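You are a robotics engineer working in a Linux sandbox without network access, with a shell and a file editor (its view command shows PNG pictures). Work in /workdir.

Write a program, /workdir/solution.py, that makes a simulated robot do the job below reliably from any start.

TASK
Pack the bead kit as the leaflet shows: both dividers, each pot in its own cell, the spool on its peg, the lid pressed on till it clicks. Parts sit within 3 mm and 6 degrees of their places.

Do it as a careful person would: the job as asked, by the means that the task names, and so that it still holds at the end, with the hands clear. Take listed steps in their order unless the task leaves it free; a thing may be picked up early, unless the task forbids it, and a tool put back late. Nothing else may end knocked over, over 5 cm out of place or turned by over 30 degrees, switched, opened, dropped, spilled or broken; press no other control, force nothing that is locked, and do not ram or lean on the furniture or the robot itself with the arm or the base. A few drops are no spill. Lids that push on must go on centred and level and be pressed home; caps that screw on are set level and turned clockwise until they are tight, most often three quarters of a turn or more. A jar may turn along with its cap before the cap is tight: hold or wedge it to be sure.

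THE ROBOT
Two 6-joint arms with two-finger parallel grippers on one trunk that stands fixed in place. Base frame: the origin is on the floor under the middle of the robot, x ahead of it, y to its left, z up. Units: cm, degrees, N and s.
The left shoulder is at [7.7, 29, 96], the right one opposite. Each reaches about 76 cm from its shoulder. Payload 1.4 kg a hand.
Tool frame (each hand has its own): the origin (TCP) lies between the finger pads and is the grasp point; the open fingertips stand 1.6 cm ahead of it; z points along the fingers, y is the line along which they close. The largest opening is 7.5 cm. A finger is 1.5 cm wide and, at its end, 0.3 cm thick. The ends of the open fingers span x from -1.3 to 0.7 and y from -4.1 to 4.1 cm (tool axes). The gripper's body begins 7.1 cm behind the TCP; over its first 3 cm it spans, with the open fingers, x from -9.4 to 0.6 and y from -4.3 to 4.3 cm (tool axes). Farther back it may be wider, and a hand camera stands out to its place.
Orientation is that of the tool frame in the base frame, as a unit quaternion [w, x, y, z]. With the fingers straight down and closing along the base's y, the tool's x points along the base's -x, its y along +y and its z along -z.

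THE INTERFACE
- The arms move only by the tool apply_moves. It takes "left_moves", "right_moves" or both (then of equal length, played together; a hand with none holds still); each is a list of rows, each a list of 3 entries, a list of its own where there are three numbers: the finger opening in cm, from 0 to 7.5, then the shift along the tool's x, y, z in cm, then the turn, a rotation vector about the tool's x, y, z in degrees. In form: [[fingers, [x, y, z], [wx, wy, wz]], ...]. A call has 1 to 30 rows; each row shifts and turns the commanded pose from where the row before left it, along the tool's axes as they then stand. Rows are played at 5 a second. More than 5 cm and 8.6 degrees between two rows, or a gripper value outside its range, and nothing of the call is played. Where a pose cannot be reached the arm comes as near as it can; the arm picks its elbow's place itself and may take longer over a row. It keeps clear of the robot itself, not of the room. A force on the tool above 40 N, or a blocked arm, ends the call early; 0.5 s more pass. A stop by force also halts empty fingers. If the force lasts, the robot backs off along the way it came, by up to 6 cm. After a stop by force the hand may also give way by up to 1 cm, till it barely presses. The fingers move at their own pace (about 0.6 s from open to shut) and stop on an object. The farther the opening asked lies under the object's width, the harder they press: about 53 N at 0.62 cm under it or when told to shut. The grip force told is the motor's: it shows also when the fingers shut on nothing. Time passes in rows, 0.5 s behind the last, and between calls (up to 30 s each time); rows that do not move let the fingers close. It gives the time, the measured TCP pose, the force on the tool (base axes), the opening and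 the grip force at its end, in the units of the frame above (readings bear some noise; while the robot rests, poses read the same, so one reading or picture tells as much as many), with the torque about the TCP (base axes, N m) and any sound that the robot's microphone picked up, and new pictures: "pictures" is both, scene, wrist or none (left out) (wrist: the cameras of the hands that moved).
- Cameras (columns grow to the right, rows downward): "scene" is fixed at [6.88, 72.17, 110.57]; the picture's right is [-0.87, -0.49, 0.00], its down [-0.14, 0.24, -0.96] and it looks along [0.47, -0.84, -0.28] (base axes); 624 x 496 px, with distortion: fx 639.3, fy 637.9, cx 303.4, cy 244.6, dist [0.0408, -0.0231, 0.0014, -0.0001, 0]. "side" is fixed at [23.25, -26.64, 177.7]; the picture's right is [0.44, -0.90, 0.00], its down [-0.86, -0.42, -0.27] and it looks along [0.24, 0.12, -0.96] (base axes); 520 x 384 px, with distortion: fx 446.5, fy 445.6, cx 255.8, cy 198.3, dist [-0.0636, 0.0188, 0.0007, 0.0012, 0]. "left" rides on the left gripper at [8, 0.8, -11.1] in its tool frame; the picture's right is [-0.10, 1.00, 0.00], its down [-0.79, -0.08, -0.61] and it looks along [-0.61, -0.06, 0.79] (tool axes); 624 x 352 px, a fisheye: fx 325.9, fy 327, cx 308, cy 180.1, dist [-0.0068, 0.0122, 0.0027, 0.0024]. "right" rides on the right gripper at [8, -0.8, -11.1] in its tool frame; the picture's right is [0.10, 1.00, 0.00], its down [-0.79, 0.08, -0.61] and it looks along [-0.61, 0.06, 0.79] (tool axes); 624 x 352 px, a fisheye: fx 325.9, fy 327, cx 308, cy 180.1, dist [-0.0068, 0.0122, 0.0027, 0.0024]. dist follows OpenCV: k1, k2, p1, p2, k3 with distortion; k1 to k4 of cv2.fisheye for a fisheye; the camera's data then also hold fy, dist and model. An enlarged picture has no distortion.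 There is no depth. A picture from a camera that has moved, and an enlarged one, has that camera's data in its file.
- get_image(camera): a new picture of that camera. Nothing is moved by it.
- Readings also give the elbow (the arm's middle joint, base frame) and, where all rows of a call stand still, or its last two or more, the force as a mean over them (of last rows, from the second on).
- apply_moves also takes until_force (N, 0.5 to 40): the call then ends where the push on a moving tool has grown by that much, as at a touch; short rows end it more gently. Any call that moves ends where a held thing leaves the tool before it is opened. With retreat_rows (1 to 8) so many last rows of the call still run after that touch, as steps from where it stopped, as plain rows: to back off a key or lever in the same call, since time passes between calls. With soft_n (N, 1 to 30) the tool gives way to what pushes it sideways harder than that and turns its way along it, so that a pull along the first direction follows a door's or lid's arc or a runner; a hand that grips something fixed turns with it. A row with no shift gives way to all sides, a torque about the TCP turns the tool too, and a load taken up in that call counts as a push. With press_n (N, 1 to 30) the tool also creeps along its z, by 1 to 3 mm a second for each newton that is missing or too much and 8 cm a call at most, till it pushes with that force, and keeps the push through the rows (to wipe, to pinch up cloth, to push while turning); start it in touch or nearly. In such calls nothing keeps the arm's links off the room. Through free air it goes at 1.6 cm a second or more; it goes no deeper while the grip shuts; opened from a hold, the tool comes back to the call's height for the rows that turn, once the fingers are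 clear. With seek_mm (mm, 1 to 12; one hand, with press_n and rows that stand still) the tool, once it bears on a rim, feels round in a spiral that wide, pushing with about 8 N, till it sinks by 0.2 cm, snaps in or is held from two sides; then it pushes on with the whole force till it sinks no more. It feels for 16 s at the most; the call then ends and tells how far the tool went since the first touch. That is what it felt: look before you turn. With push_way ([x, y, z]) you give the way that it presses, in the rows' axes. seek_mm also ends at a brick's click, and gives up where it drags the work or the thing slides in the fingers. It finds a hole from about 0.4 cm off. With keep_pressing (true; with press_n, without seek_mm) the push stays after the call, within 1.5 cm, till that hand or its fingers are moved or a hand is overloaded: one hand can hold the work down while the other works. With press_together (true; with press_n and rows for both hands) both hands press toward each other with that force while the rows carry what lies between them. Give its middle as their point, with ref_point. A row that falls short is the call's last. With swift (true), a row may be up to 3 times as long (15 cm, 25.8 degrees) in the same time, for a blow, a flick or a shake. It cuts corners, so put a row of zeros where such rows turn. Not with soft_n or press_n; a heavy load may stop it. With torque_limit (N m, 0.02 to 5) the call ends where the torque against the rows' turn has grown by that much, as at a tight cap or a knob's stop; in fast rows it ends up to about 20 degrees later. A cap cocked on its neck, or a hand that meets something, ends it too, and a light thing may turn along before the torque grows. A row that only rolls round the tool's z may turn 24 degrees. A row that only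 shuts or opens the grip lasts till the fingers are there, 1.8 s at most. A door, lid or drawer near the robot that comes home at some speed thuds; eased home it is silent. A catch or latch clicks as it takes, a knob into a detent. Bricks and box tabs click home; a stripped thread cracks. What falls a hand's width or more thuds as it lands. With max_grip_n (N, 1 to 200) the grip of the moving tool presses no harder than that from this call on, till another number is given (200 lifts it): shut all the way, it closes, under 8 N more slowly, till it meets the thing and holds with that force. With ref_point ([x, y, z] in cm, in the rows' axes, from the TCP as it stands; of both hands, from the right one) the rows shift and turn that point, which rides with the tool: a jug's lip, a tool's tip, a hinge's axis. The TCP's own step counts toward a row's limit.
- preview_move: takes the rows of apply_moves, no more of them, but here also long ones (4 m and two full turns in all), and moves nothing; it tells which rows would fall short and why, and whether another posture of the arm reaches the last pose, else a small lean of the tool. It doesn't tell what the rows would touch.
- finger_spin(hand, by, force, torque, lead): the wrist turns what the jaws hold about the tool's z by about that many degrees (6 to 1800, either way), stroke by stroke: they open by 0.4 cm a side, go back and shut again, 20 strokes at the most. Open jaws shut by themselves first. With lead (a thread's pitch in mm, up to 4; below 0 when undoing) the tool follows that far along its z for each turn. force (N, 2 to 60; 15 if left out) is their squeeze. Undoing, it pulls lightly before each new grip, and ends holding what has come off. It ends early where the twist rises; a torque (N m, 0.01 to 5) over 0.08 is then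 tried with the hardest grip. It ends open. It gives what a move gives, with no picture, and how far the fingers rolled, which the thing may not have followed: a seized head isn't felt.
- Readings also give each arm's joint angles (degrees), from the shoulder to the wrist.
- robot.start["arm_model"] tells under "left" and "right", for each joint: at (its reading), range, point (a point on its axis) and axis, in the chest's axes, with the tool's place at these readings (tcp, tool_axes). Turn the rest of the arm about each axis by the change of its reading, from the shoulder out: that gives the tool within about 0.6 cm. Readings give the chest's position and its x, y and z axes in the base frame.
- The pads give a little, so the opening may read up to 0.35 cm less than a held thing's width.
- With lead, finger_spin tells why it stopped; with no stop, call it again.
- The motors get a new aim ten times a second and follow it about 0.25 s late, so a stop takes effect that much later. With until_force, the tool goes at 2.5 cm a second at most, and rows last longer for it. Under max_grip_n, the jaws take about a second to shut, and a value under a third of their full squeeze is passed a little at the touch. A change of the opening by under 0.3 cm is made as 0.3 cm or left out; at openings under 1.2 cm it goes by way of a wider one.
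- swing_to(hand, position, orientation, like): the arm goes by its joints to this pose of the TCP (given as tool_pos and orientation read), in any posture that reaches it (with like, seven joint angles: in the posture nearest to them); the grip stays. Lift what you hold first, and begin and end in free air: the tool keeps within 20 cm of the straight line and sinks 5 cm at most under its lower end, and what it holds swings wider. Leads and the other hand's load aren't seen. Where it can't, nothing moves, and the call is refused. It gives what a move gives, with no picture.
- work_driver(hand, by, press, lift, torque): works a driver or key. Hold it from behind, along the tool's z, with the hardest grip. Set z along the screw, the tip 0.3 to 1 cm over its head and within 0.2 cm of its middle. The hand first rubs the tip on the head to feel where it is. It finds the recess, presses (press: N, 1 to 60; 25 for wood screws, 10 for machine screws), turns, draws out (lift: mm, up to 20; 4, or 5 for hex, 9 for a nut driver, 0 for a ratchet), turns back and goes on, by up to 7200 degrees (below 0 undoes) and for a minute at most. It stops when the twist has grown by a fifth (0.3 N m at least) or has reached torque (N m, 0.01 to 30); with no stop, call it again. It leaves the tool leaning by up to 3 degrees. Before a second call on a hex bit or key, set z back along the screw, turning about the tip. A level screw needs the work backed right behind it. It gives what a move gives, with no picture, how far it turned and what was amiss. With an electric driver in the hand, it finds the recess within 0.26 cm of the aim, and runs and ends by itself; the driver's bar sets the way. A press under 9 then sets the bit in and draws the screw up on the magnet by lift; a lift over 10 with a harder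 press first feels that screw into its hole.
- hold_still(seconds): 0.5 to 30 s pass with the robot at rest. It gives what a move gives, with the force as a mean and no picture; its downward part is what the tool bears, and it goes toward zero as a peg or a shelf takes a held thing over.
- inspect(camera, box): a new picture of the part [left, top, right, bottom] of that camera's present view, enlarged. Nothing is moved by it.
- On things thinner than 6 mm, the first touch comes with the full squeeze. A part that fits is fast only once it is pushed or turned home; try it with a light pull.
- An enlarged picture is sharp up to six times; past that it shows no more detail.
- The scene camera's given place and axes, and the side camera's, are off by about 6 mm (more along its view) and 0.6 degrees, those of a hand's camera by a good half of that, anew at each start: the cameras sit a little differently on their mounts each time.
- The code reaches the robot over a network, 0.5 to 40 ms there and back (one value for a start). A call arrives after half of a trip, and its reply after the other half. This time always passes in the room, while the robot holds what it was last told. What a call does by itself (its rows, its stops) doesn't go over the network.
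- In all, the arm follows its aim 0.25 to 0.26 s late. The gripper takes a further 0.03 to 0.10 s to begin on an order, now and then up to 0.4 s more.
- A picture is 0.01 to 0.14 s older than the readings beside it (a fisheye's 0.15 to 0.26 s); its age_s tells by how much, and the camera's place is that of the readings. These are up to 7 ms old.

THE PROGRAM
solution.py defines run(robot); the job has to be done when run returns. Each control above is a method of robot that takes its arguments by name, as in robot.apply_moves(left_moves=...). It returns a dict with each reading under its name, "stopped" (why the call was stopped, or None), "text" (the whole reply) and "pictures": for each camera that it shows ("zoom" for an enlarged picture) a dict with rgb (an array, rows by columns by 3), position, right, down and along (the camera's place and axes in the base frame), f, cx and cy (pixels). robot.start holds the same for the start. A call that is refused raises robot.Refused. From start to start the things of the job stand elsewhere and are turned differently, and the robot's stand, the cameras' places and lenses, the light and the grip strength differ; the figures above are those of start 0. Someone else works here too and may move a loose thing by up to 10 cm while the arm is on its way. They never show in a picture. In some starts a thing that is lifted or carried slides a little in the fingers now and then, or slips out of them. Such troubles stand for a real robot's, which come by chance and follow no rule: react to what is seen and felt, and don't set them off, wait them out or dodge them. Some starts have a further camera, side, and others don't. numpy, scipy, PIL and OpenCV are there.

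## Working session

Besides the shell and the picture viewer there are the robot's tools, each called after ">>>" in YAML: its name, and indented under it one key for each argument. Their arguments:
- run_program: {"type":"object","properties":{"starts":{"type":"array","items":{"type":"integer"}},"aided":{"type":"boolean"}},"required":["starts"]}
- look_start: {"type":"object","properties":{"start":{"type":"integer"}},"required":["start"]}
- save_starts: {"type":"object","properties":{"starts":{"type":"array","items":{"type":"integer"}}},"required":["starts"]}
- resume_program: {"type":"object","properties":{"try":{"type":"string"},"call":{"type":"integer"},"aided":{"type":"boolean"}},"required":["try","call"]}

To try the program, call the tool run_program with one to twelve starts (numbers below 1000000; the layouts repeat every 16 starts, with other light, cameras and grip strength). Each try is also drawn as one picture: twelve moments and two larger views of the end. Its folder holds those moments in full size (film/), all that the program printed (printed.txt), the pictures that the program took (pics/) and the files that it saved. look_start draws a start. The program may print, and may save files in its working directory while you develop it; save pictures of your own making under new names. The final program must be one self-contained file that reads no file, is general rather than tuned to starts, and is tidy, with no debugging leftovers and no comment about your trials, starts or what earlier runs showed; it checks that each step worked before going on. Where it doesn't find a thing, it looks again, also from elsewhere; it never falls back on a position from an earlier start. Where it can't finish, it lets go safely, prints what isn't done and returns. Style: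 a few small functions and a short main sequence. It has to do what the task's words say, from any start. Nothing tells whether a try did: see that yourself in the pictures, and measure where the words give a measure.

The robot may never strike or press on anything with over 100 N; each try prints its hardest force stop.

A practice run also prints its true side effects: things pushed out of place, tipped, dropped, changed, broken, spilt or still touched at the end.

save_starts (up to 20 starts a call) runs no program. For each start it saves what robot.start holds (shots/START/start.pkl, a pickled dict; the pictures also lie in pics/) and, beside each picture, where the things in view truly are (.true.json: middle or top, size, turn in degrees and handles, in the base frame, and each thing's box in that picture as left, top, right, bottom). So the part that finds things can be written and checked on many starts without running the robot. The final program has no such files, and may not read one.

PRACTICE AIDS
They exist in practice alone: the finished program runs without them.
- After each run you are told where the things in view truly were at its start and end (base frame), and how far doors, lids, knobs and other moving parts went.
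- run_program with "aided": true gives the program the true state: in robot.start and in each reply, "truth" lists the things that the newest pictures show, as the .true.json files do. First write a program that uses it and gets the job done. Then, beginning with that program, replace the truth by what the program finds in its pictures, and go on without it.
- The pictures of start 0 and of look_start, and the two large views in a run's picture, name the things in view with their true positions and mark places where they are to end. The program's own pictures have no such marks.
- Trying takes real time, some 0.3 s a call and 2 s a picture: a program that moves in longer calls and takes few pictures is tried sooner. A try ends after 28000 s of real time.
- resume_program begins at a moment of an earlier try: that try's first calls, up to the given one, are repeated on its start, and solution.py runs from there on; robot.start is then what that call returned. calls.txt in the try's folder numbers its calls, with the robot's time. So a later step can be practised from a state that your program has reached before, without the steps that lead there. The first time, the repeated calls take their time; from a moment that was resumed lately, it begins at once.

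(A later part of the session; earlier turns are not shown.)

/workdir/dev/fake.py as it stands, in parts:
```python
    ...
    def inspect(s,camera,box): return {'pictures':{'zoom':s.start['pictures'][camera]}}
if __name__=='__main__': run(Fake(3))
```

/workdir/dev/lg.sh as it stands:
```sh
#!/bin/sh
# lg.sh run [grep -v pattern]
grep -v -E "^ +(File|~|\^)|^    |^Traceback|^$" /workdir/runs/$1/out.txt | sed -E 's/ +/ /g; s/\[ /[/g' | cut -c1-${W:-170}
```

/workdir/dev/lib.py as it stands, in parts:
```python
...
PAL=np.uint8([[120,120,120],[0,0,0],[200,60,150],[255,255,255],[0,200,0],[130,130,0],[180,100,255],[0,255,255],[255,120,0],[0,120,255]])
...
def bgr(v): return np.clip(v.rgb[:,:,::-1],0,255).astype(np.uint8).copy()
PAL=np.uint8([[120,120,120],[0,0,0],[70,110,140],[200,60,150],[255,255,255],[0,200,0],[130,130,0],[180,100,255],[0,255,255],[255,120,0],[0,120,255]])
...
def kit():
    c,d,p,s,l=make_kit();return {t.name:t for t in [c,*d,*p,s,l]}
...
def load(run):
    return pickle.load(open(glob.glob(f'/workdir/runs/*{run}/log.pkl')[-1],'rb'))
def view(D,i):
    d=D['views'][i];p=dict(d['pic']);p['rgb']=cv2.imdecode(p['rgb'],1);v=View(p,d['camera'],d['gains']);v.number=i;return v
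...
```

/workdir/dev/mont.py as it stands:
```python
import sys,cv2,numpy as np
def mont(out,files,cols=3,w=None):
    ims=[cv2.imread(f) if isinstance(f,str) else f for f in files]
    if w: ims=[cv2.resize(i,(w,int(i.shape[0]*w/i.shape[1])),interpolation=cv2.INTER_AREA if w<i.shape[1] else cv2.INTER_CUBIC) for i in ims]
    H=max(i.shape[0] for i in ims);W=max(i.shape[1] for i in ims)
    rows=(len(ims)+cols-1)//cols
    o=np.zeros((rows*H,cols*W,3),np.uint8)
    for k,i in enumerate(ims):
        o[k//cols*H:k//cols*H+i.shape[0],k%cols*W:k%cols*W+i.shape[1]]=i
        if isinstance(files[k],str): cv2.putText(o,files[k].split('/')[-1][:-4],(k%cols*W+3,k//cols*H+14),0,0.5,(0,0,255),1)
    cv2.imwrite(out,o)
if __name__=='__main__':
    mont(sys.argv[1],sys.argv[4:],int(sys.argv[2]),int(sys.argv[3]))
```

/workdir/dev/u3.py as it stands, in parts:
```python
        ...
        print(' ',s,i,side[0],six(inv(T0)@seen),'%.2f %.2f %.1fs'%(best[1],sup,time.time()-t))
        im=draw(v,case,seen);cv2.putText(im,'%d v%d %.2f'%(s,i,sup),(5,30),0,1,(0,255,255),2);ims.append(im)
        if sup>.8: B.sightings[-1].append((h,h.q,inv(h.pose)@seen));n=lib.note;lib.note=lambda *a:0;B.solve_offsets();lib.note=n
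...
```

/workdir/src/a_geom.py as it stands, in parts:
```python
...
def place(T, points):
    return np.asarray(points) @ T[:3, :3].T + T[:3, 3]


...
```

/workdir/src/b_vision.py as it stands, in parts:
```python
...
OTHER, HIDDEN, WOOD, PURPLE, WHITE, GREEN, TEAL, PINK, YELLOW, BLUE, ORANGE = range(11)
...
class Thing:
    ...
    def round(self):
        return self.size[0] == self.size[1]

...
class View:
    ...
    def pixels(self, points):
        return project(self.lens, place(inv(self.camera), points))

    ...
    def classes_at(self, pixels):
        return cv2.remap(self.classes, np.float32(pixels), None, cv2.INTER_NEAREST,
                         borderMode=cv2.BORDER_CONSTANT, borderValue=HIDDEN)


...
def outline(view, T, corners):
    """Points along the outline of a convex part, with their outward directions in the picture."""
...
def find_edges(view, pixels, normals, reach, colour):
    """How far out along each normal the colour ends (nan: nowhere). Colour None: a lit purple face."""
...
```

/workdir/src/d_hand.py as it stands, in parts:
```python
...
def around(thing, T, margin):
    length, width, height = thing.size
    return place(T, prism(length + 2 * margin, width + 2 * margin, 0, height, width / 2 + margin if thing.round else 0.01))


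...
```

View /workdir/dev/a.png

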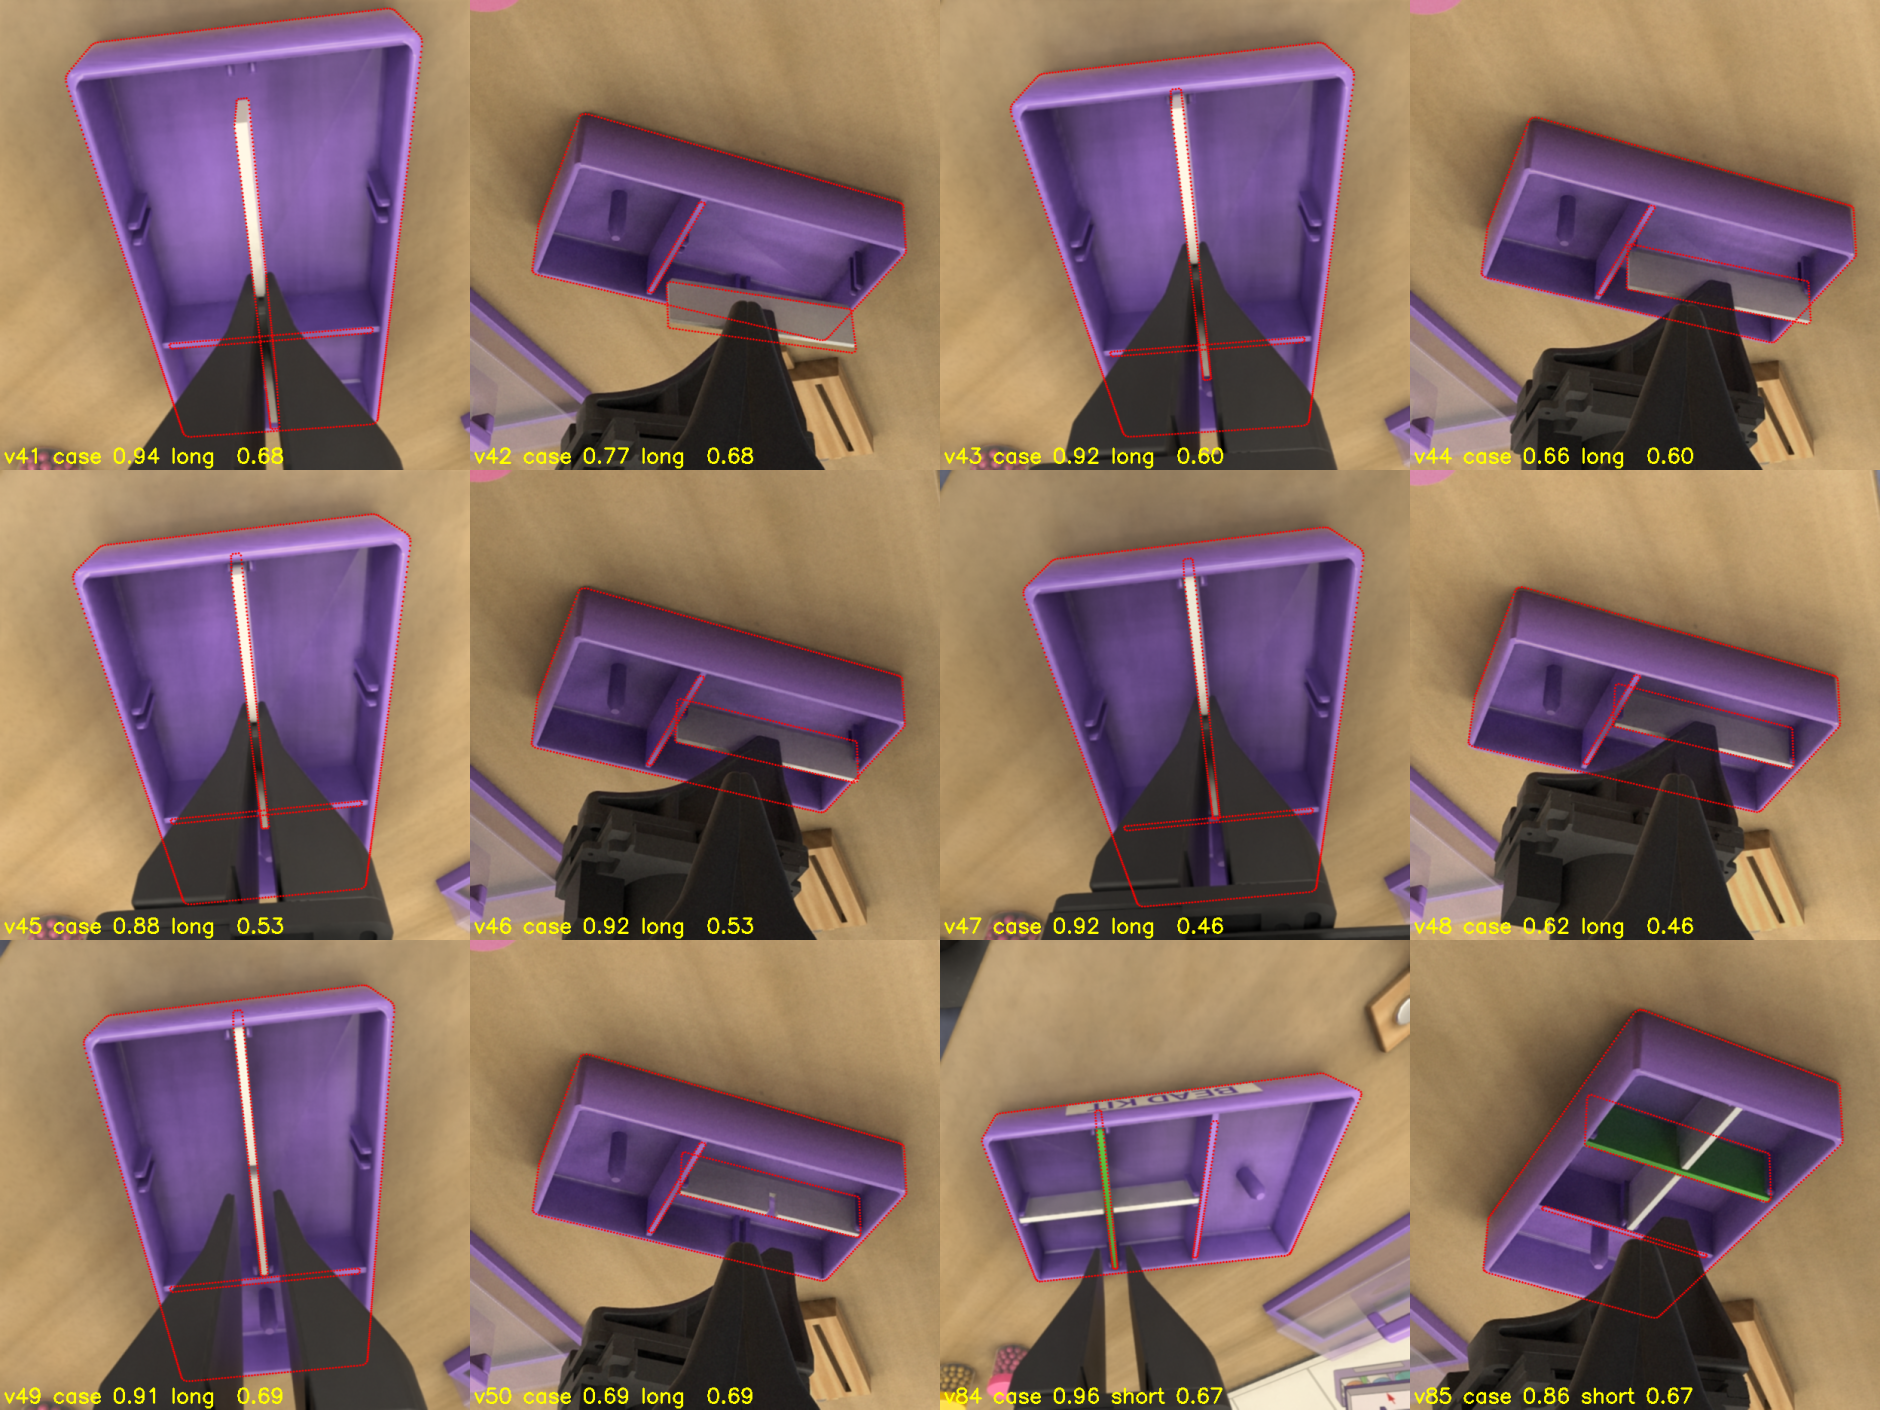

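```bash
cd /workdir/dev && cat > u4.py <<'E'
# u4.py run views... [c] [r] [wN]: edge points found for the logged fits (r: refit first)
from lib import *
def drawfit(v,thing,T,im):
    for c,corners in thing.shapes:
        P,N=outline(v,T,corners);px=v.pixels(place(T,P));o=find_edges(v,px,N,4,c)
        vis=(v.classes_at(px[:,None]+N[:,None]*[[-2],[4]])!=HIDDEN).all(1)
        for a,d,k in zip(px,o,vis):
            col=(0,255,0) if abs(d)<1.3 else (0,255,255) if np.isfinite(d) else (0,0,255) if k else (255,0,0)
            if np.abs(a).max()<3000: cv2.circle(im,tuple(np.round(a*8).astype(int).tolist()),9,col,-1,cv2.LINE_AA,3)
    return im
if __name__=='__main__':
    a=sys.argv[1:];w=[int(x[1:]) for x in a if x[0]=='w'] or [470];ims=[];K=kit()
    for x in a:
        if 'start' in x: D=load(x)
        elif x[0].isdigit():
            r=[int(k) for k in x.split('-')]
            for i in range(r[0],r[-1]+1):
                v=view(D,i);im=bgr(v);best={}
                for f in D['fits']:
                    if f['view']==i and f['support']>=best.get(f['name'],f)['support']: best[f['name']]=f
                for f in best.values(): v.camera=f['camera'];drawfit(v,K[f['name']],f['T'],im)
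                cv2.putText(im,'v%d '%i+' '.join('%s %.2f'%(f['name'][:5],f['support']) for f in best.values()),(5,im.shape[0]-10),0,.9,(0,255,255),2)
                ims.append(im)
                if 'c' in a: ims.append(PAL[v.classes])
    H=max(i.shape[0] for i in ims);ims=[cv2.copyMakeBorder(i,0,H-i.shape[0],0,0,0) for i in ims]
    mont('/workdir/dev/a.png',ims,min(len(ims),max(1,1900//w[0])),w[0])
E
python3 u4.py 013_start19 36 38 44 88 107 109 c; cd ..; dev/lg.sh 013_start19 | grep -E "v(3[3-9]|4[0-4]|8[78]|10[6-9]) case"; for s in 20 23; do echo == $s; W=150 dev/lg.sh 013_start$s | grep -E "SEEN.*divider|ENDS|VERIFY|AIM|!!" | sed 's/ taps.*//' | awk '/pot/{exit} {print}' | head -70 | grep -v SEEN; done
```

```text
 253 c102 v33 case left [-0.13 -0.13 0.09 -0.11 0.34 -0.10] support 0.96
 253 c103 v34 case right [-0.48 -0.08 -0.46 -0.53 -0.78 0.03] support 0.77
 255 c106 v35 case left [0.11 -0.06 0.07 0.05 -0.14 0.03] support 0.98
 255 c107 v36 case right [-0.61 -0.02 -0.56 -0.67 -0.56 0.08] support 0.76
 259 c111 v37 case left [-0.07 0.01 -0.03 0.00 0.09 0.00] support 0.98
 259 c112 v38 case right [-0.59 -0.03 -0.53 -0.58 -0.66 0.03] support 0.77
 262 c114 v39 case left [0.03 0.08 -0.00 -0.09 -0.11 0.04] support 0.97
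 262 c115 v40 case right [-0.64 -0.11 -0.56 -0.57 -0.51 0.03] support 0.76
 264 c117 v41 case left [-0.04 0.03 0.00 0.02 0.04 -0.01] support 0.94
 264 c118 v42 case right [-0.61 -0.12 -0.59 -0.53 -0.54 -0.02] support 0.77
 266 c120 v43 case left [-0.27 0.25 0.04 -0.12 -0.05 0.04] support 0.92
 266 c121 v44 case right [-0.82 -0.28 -0.63 -0.86 -0.22 0.13] support 0.66
 419 c240 v87 case right [0.32 0.17 -0.10 0.50 -0.21 -0.04] support 0.75
 419 c241 v88 case left [-0.11 0.21 -0.73 -0.50 1.67 -0.14] support 0.91
 483 c293 v106 case right [0.00 0.05 -0.05 0.19 -0.05 -0.05] support 0.64
 483 c294 v107 case left [-0.12 0.38 -0.94 -0.41 1.83 -0.16] support 0.87
 490 c300 v108 case right [0.03 -0.02 0.19 -0.25 0.03 0.02] support 0.77
 490 c301 v109 case left [-0.16 0.39 -1.17 -0.12 1.85 -0.20] support 0.84
== 20
 223 c88 v32 AIM [0.42 -0.16 0.25] away [-0.57 0.33 -0.70 2.01 -0.46 0.26]
 227 c93 v34 AIM [-0.07 -0.13 0.14] away [-0.32 0.17 -0.65 1.55 -0.25 0.14]
 229 c96 v36 ENDS [-4.86 -0.09 1.97 5.01 -0.08 2.75] [0.1, 0.9, 1.2]
 235 c101 v38 AIM [-0.50 -0.16 -0.11] away [-0.34 0.24 -1.15 -1.00 1.05 -0.14]
 240 c107 v40 AIM [0.11 -0.03 -0.12] away [-0.57 0.49 -1.16 -0.47 1.42 -0.14]
 242 c110 v42 ENDS [-4.86 -0.07 1.70 5.02 -0.05 2.37] [-0.1, 0.1, 2.4]
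 248 c115 v44 AIM [0.01 -0.25 0.48] away [-0.63 0.30 -1.12 -0.08 0.59 0.45]
 251 c119 v46 AIM [0.48 0.03 -0.32] away [-0.53 0.51 -0.77 1.58 2.37 -0.32]
 254 c122 v48 AIM [-0.74 0.05 0.13] away [-0.17 0.14 -1.03 -0.76 -0.81 0.13]
 256 c125 v50 AIM [-0.11 0.37 0.28] away [-0.40 0.42 -1.05 1.39 -1.81 0.34]
 264 c134 v52 AIM [-0.29 -0.14 -0.31] away [-0.35 0.29 -1.01 -0.49 -0.82 -0.31]
 268 c140 v54 AIM [0.09 -0.14 0.07] away [-0.52 0.34 -0.92 -0.33 0.04 0.06]
 270 c143 v56 ENDS [-4.88 -0.07 1.72 5.01 -0.05 2.21] [-3.2, 1.8, 1.0]
 279 c155 v62 VERIFY long divider [-0.39 -0.01 0.23 0.60 0.17 -0.01]
 336 c189 v68 AIM [0.17 0.44 1.06] away [-0.32 0.29 -0.65 4.92 0.89 1.12]
 340 c192 v70 AIM [0.14 0.21 -0.07] away [-0.14 0.28 -0.41 0.94 0.83 -0.06]
 341 c195 v72 AIM [0.26 0.13 0.11] away [-0.23 0.29 -0.43 0.91 1.02 0.11]
 343 c198 v74 AIM [-0.01 -0.07 0.03] away [-0.18 0.16 -0.47 0.69 0.96 0.02]
 345 c201 v76 ENDS [-4.36 -0.03 1.99 4.33 -0.02 2.41] [-2.4, 2.4, 1.4]
 351 c206 v78 AIM [-0.03 -0.01 -0.27] away [-0.19 0.27 -0.65 1.98 2.04 -0.27]
 355 c209 v80 AIM [0.25 -0.36 0.14] away [-0.36 0.17 -0.45 0.60 0.72 0.12]
 356 c212 v82 AIM [-0.06 0.08 -0.05] away [-0.12 0.19 -0.49 0.81 0.25 -0.05]
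 358 c215 v84 ENDS [-4.36 -0.05 2.10 4.33 0.08 2.48] [-2.0, 1.1, 1.0]
 365 c220 v86 AIM [0.18 -0.12 -0.58] away [-0.37 0.50 -0.99 1.91 1.76 -0.59]
 371 c227 v88 AIM [-0.14 0.14 -0.27] away [-0.19 0.36 -0.90 1.85 1.46 -0.26]
 373 c230 v90 ENDS [-4.35 -0.13 2.14 4.34 -0.02 2.69] [-4.6, 4.1, 0.8]
 379 c235 v92 AIM [0.02 -0.13 -0.13] away [-0.41 0.42 -1.11 2.02 1.87 -0.14]
 382 c238 v94 AIM [0.21 -0.09 0.30] away [-0.34 0.25 -0.54 1.04 1.16 0.29]
 384 c241 v96 ENDS [-4.30 -0.00 2.08 4.36 0.07 2.89] [-3.7, 3.3, 1.1]
 396 c254 v102 VERIFY short divider [0.28 0.03 0.01 0.91 -1.46 0.49]
 430 c270 v105 AIM [-2.31 1.14 1.19] away [0.42 -0.03 -1.99 2.48 -0.36 -1.23]
 434 c273 v107 AIM [-0.09 -0.45 -0.61] away [-0.30 -0.13 -0.84 -0.34 1.10 0.64]
 438 c278 v109 AIM [0.14 -0.26 -0.95] away [-0.30 -0.26 -0.81 -0.73 1.09 0.96]
 439 c281 v111 AIM [0.14 -0.05 0.50] away [-0.36 -0.28 -0.81 -1.02 1.00 -0.50]
== 23
 253 c105 v34 AIM [-0.58 -0.40 -0.04] away [-0.15 -0.04 -0.73 1.41 1.71 -0.08]
 255 c109 v36 AIM [-0.25 -0.02 -0.19] away [-0.18 0.19 -0.72 2.10 1.50 -0.19]
 257 c112 v38 ENDS [-4.97 -0.07 2.20 4.90 -0.04 2.97] [-2.2, 1.7, 0.5]
 263 c117 v40 AIM [0.28 -0.36 -0.12] away [-0.50 0.32 -0.78 -0.27 1.12 -0.17]
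 268 c123 v42 AIM [0.84 -0.21 -0.11] away [-0.63 0.51 -0.62 0.89 2.52 -0.15]
 272 c126 v44 AIM [-0.10 0.36 0.24] away [-0.19 0.28 -0.69 0.47 0.55 0.27]
 274 c130 v46 AIM [-0.11 0.03 -0.14] away [-0.22 0.24 -0.68 0.29 0.85 -0.14]
 276 c133 v48 ENDS [-4.98 -0.16 2.43 4.91 -0.14 3.03] [-0.1, -0.4, 1.8]
 282 c138 v50 AIM [-0.17 -0.44 -0.13] away [-0.35 0.16 -0.81 -1.77 0.92 -0.19]
 284 c141 v52 AIM [-0.16 0.03 -0.12] away [-0.29 0.31 -0.90 -1.46 0.55 -0.13]
 286 c144 v54 ENDS [-4.93 -0.06 1.68 4.95 -0.05 2.32] [-3.3, 2.5, 1.6]
 292 c149 v56 AIM [0.12 -0.16 0.01] away [-0.46 0.35 -0.90 0.39 2.33 -0.02]
 294 c152 v58 ENDS [-4.84 -0.09 1.91 5.03 -0.09 2.65] [-4.0, 3.8, 0.5]
 306 c165 v64 VERIFY long divider [-0.53 0.03 -0.15 0.47 -0.04 -0.16]
 364 c198 v69 AIM [0.18 -0.56 0.13] away [-0.44 0.12 -0.56 1.43 1.04 0.08]
 367 c203 v71 AIM [0.10 0.40 0.37] away [-0.23 0.32 -0.63 3.76 -0.71 0.44]
 371 c206 v73 AIM [-0.18 0.11 -0.05] away [-0.18 0.24 -0.75 1.41 1.19 -0.04]
 373 c209 v75 ENDS [-4.29 -0.07 2.44 4.37 -0.05 3.26] [-3.1, 2.3, 3.1]
 379 c214 v77 AIM [0.07 0.05 0.01] away [-0.32 0.35 -0.82 0.84 1.17 0.01]
 381 c217 v79 ENDS [-4.28 -0.03 2.49 4.39 -0.04 3.22] [-3.4, 2.1, 3.6]
 387 c222 v81 AIM [-0.03 -0.55 -0.98] away [-0.36 0.34 -0.95 -0.85 1.41 -1.03]
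 391 c227 v83 AIM [-0.13 0.16 0.66] away [-0.34 0.26 -0.95 -1.32 1.28 0.65]
 395 c232 v85 AIM [-0.11 0.50 0.39] away [-0.16 0.32 -0.76 0.88 0.50 0.42]
 398 c237 v87 AIM [0.15 -0.06 -0.11] away [-0.33 0.33 -0.72 0.89 1.18 -0.12]
 400 c240 v89 ENDS [-4.19 -0.03 2.47 4.47 -0.01 3.24] [-3.8, 3.0, 3.2]
 407 c245 v91 AIM [-0.15 -0.43 -0.75] away [-0.33 0.31 -1.01 0.46 1.10 -0.77]
 410 c250 v93 AIM [-0.06 0.20 0.15] away [-0.29 0.36 -0.93 -0.07 1.21 0.15]
 413 c254 v95 AIM [-0.25 0.07 0.33] away [-0.27 0.22 -0.93 0.77 0.94 0.34]
 414 c257 v97 AIM [-0.02 0.29 -0.15] away [-0.25 0.43 -0.92 1.21 0.81 -0.13]
 417 c261 v99 AIM [0.03 -0.09 0.09] away [-0.38 0.32 -0.92 1.13 1.26 0.08]
 419 c264 v101 ENDS [-4.40 0.01 2.56 4.29 -0.00 2.97] [-3.2, 3.0, 3.6]
 430 c277 v107 VERIFY short divider [0.68 0.12 -0.01 1.73 -2.77 -0.07]
 454 c291 v110 AIM [-0.74 0.72 0.88] away [0.04 0.23 -1.18 0.19 -0.19 0.90]
 457 c295 v112 AIM [-0.56 0.28 1.33] away [-0.17 0.14 -1.21 -0.87 0.53 1.33]
```

View /workdir/dev/a.png

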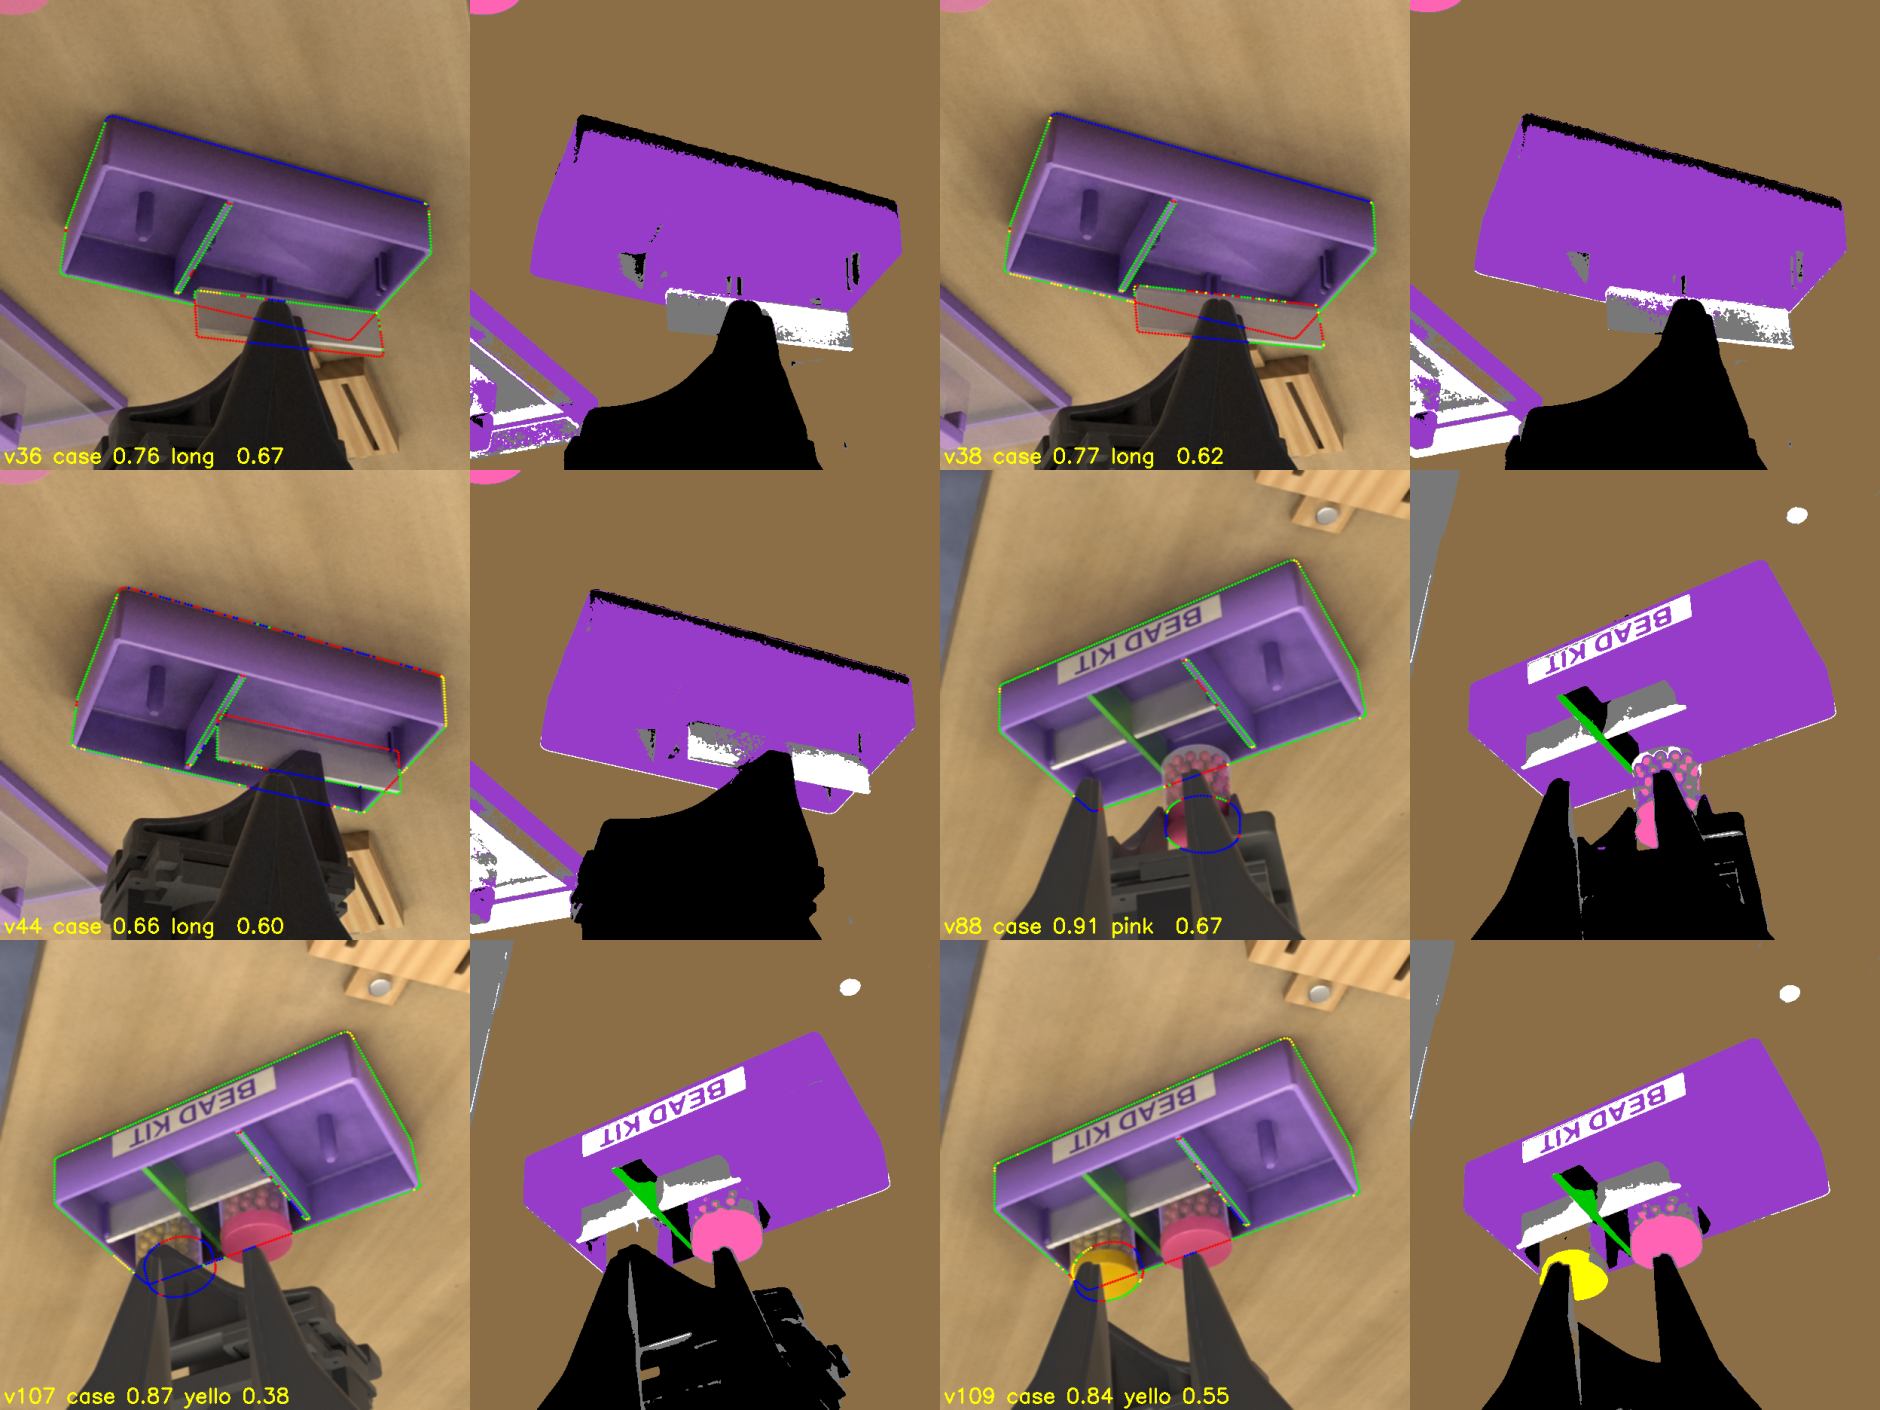

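```bash
cd /workdir/dev && cat > crop.py <<'E'
# crop.py run view:name[:margin] ... [n = no overlay] [gG gain] [wN]
from lib import *
a=sys.argv[1:];w=[int(x[1:]) for x in a if x[0]=='w'] or [620];g=[float(x[1:]) for x in a if x[0]=='g'] or [1];ims=[];K=kit()
for x in a:
    if 'start' in x: D=load(x)
    elif ':' in x:
        i,n,*m=x.split(':');i=int(i);m=float(m[0]) if m else 1
        f=[f for f in D['fits'] if f['view']==i and f['name'].startswith(n)][-1];v=view(D,i);v.camera=f['camera'];t=K[f['name']]
        px=v.pixels(around(t,f['T'],m));c=(px.min(0)+px.max(0))/2;h=(px.max(0)-px.min(0)).max()/2;k=w[0]/2/h
        raw=np.float32(cv2.imdecode(D['views'][i]['pic']['rgb'],1))*D['views'][i]['gains']*g[0]
        im=cv2.warpAffine(np.clip(raw[:,:,::-1],0,255).astype(np.uint8),np.array([[k,0,w[0]/2-k*c[0]],[0,k,w[0]/2-k*c[1]]]),(w[0],w[0]),flags=cv2.INTER_CUBIC)
        if 'n' not in a:
          for col,pts in t.shapes:
            P,N=outline(v,f['T'],pts)
            for p in v.pixels(place(f['T'],P[::2])): cv2.circle(im,tuple(np.round(((p-c)*k+w[0]/2)*8).astype(int).tolist()),8,(0,0,255),-1,cv2.LINE_AA,3)
        cv2.putText(im,'v%d %.2f'%(i,f['support']),(5,20),0,.7,(0,255,255),2);ims.append(im)
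mont('/workdir/dev/a.png',ims,min(len(ims),1900//w[0]),w[0])
E
python3 crop.py 013_start19 36:long 55:short 013_start23 36:long 38:long 48:long 58:long 60:long 62:long 64:long g1.3; cd ..;  W=150 dev/lg.sh 013_start23 | grep -E "SEEN long|down" | head -19
```

```text
 172 c68 v25 set down [0.23 -0.29 -0.06 -0.64 -0.54 -0.14]
 253 c105 v34 SEEN long divider [-0.16 -0.13 4.05 -11.31 -0.21 -179.58] change [-0.49 -0.04 -0.02 -0.11 -0.74 0.26] support 0.80
 255 c109 v36 SEEN long divider [-0.34 0.00 4.07 -11.80 0.78 -179.40] change [0.01 0.00 -0.00 -0.06 0.10 0.04] support 0.74
 257 c112 v38 SEEN long divider [0.03 0.05 2.59 -6.97 2.98 -179.73] change [0.01 -0.05 0.28 -1.61 0.36 -0.02] support 0.60
 263 c117 v40 SEEN long divider [-0.68 -0.11 3.96 -8.83 -1.52 -179.66] change [-0.05 0.05 -0.15 1.26 1.16 -0.03] support 0.53
 268 c123 v42 SEEN long divider [-0.89 -0.06 3.96 -11.69 -1.68 -179.52] change [0.05 -0.00 -0.15 0.34 -1.64 0.05] support 0.71
 272 c126 v44 SEEN long divider [-0.43 0.10 3.88 8.97 0.03 179.50] change [0.00 -0.00 0.01 -0.02 0.21 0.01] support 0.67
 274 c130 v46 SEEN long divider [-0.42 0.02 3.89 -9.13 -0.58 -179.65] change [-0.02 0.00 0.00 0.02 -0.11 -0.01] support 0.73
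 276 c133 v48 SEEN long divider [0.04 0.15 2.73 -5.49 2.64 -179.83] change [0.03 -0.07 0.31 -2.22 0.24 -0.04] support 0.70
 282 c138 v50 SEEN long divider [-0.47 -0.12 3.90 -7.02 -3.02 -179.73] change [-0.08 0.08 -0.18 2.02 1.75 -0.02] support 0.66
 284 c141 v52 SEEN long divider [-0.53 0.03 3.98 -6.92 -2.27 -179.79] change [-0.00 -0.00 -0.01 -0.08 0.08 -0.00] support 0.58
 286 c144 v54 SEEN long divider [-0.01 0.06 2.00 -5.80 -0.57 -179.86] change [0.09 -0.07 -0.14 -1.38 -1.97 0.08] support 0.59
 292 c149 v56 SEEN long divider [-0.66 -0.04 4.20 10.94 2.03 179.61] change [-0.01 0.07 0.02 1.62 -0.19 0.00] support 0.73
 294 c152 v58 SEEN long divider [-0.10 0.09 2.28 6.80 -1.66 179.84] change [0.12 -0.10 0.08 -2.65 -0.38 0.05] support 0.60
 298 c154 v58 down [-5.6, 6.0, 4.2]
 298 c156 v60 SEEN long divider [-0.23 -0.21 2.64 -3.27 -3.34 -179.49] change [-0.08 0.09 0.05 2.34 -1.29 -0.04] support 0.55
 300 c157 v60 down [-4.2, 3.7, 11.3]
 300 c159 v62 SEEN long divider [-0.21 -0.05 2.90 -0.88 -3.32 179.96] change [-0.02 -0.10 0.22 -2.84 2.07 -0.02] support 0.71
 306 c165 v64 SEEN long divider [-0.53 0.03 -0.15 0.47 -0.04 -0.16] change [-0.48 0.02 0.02 0.17 -0.10 -0.33] support 0.50
```

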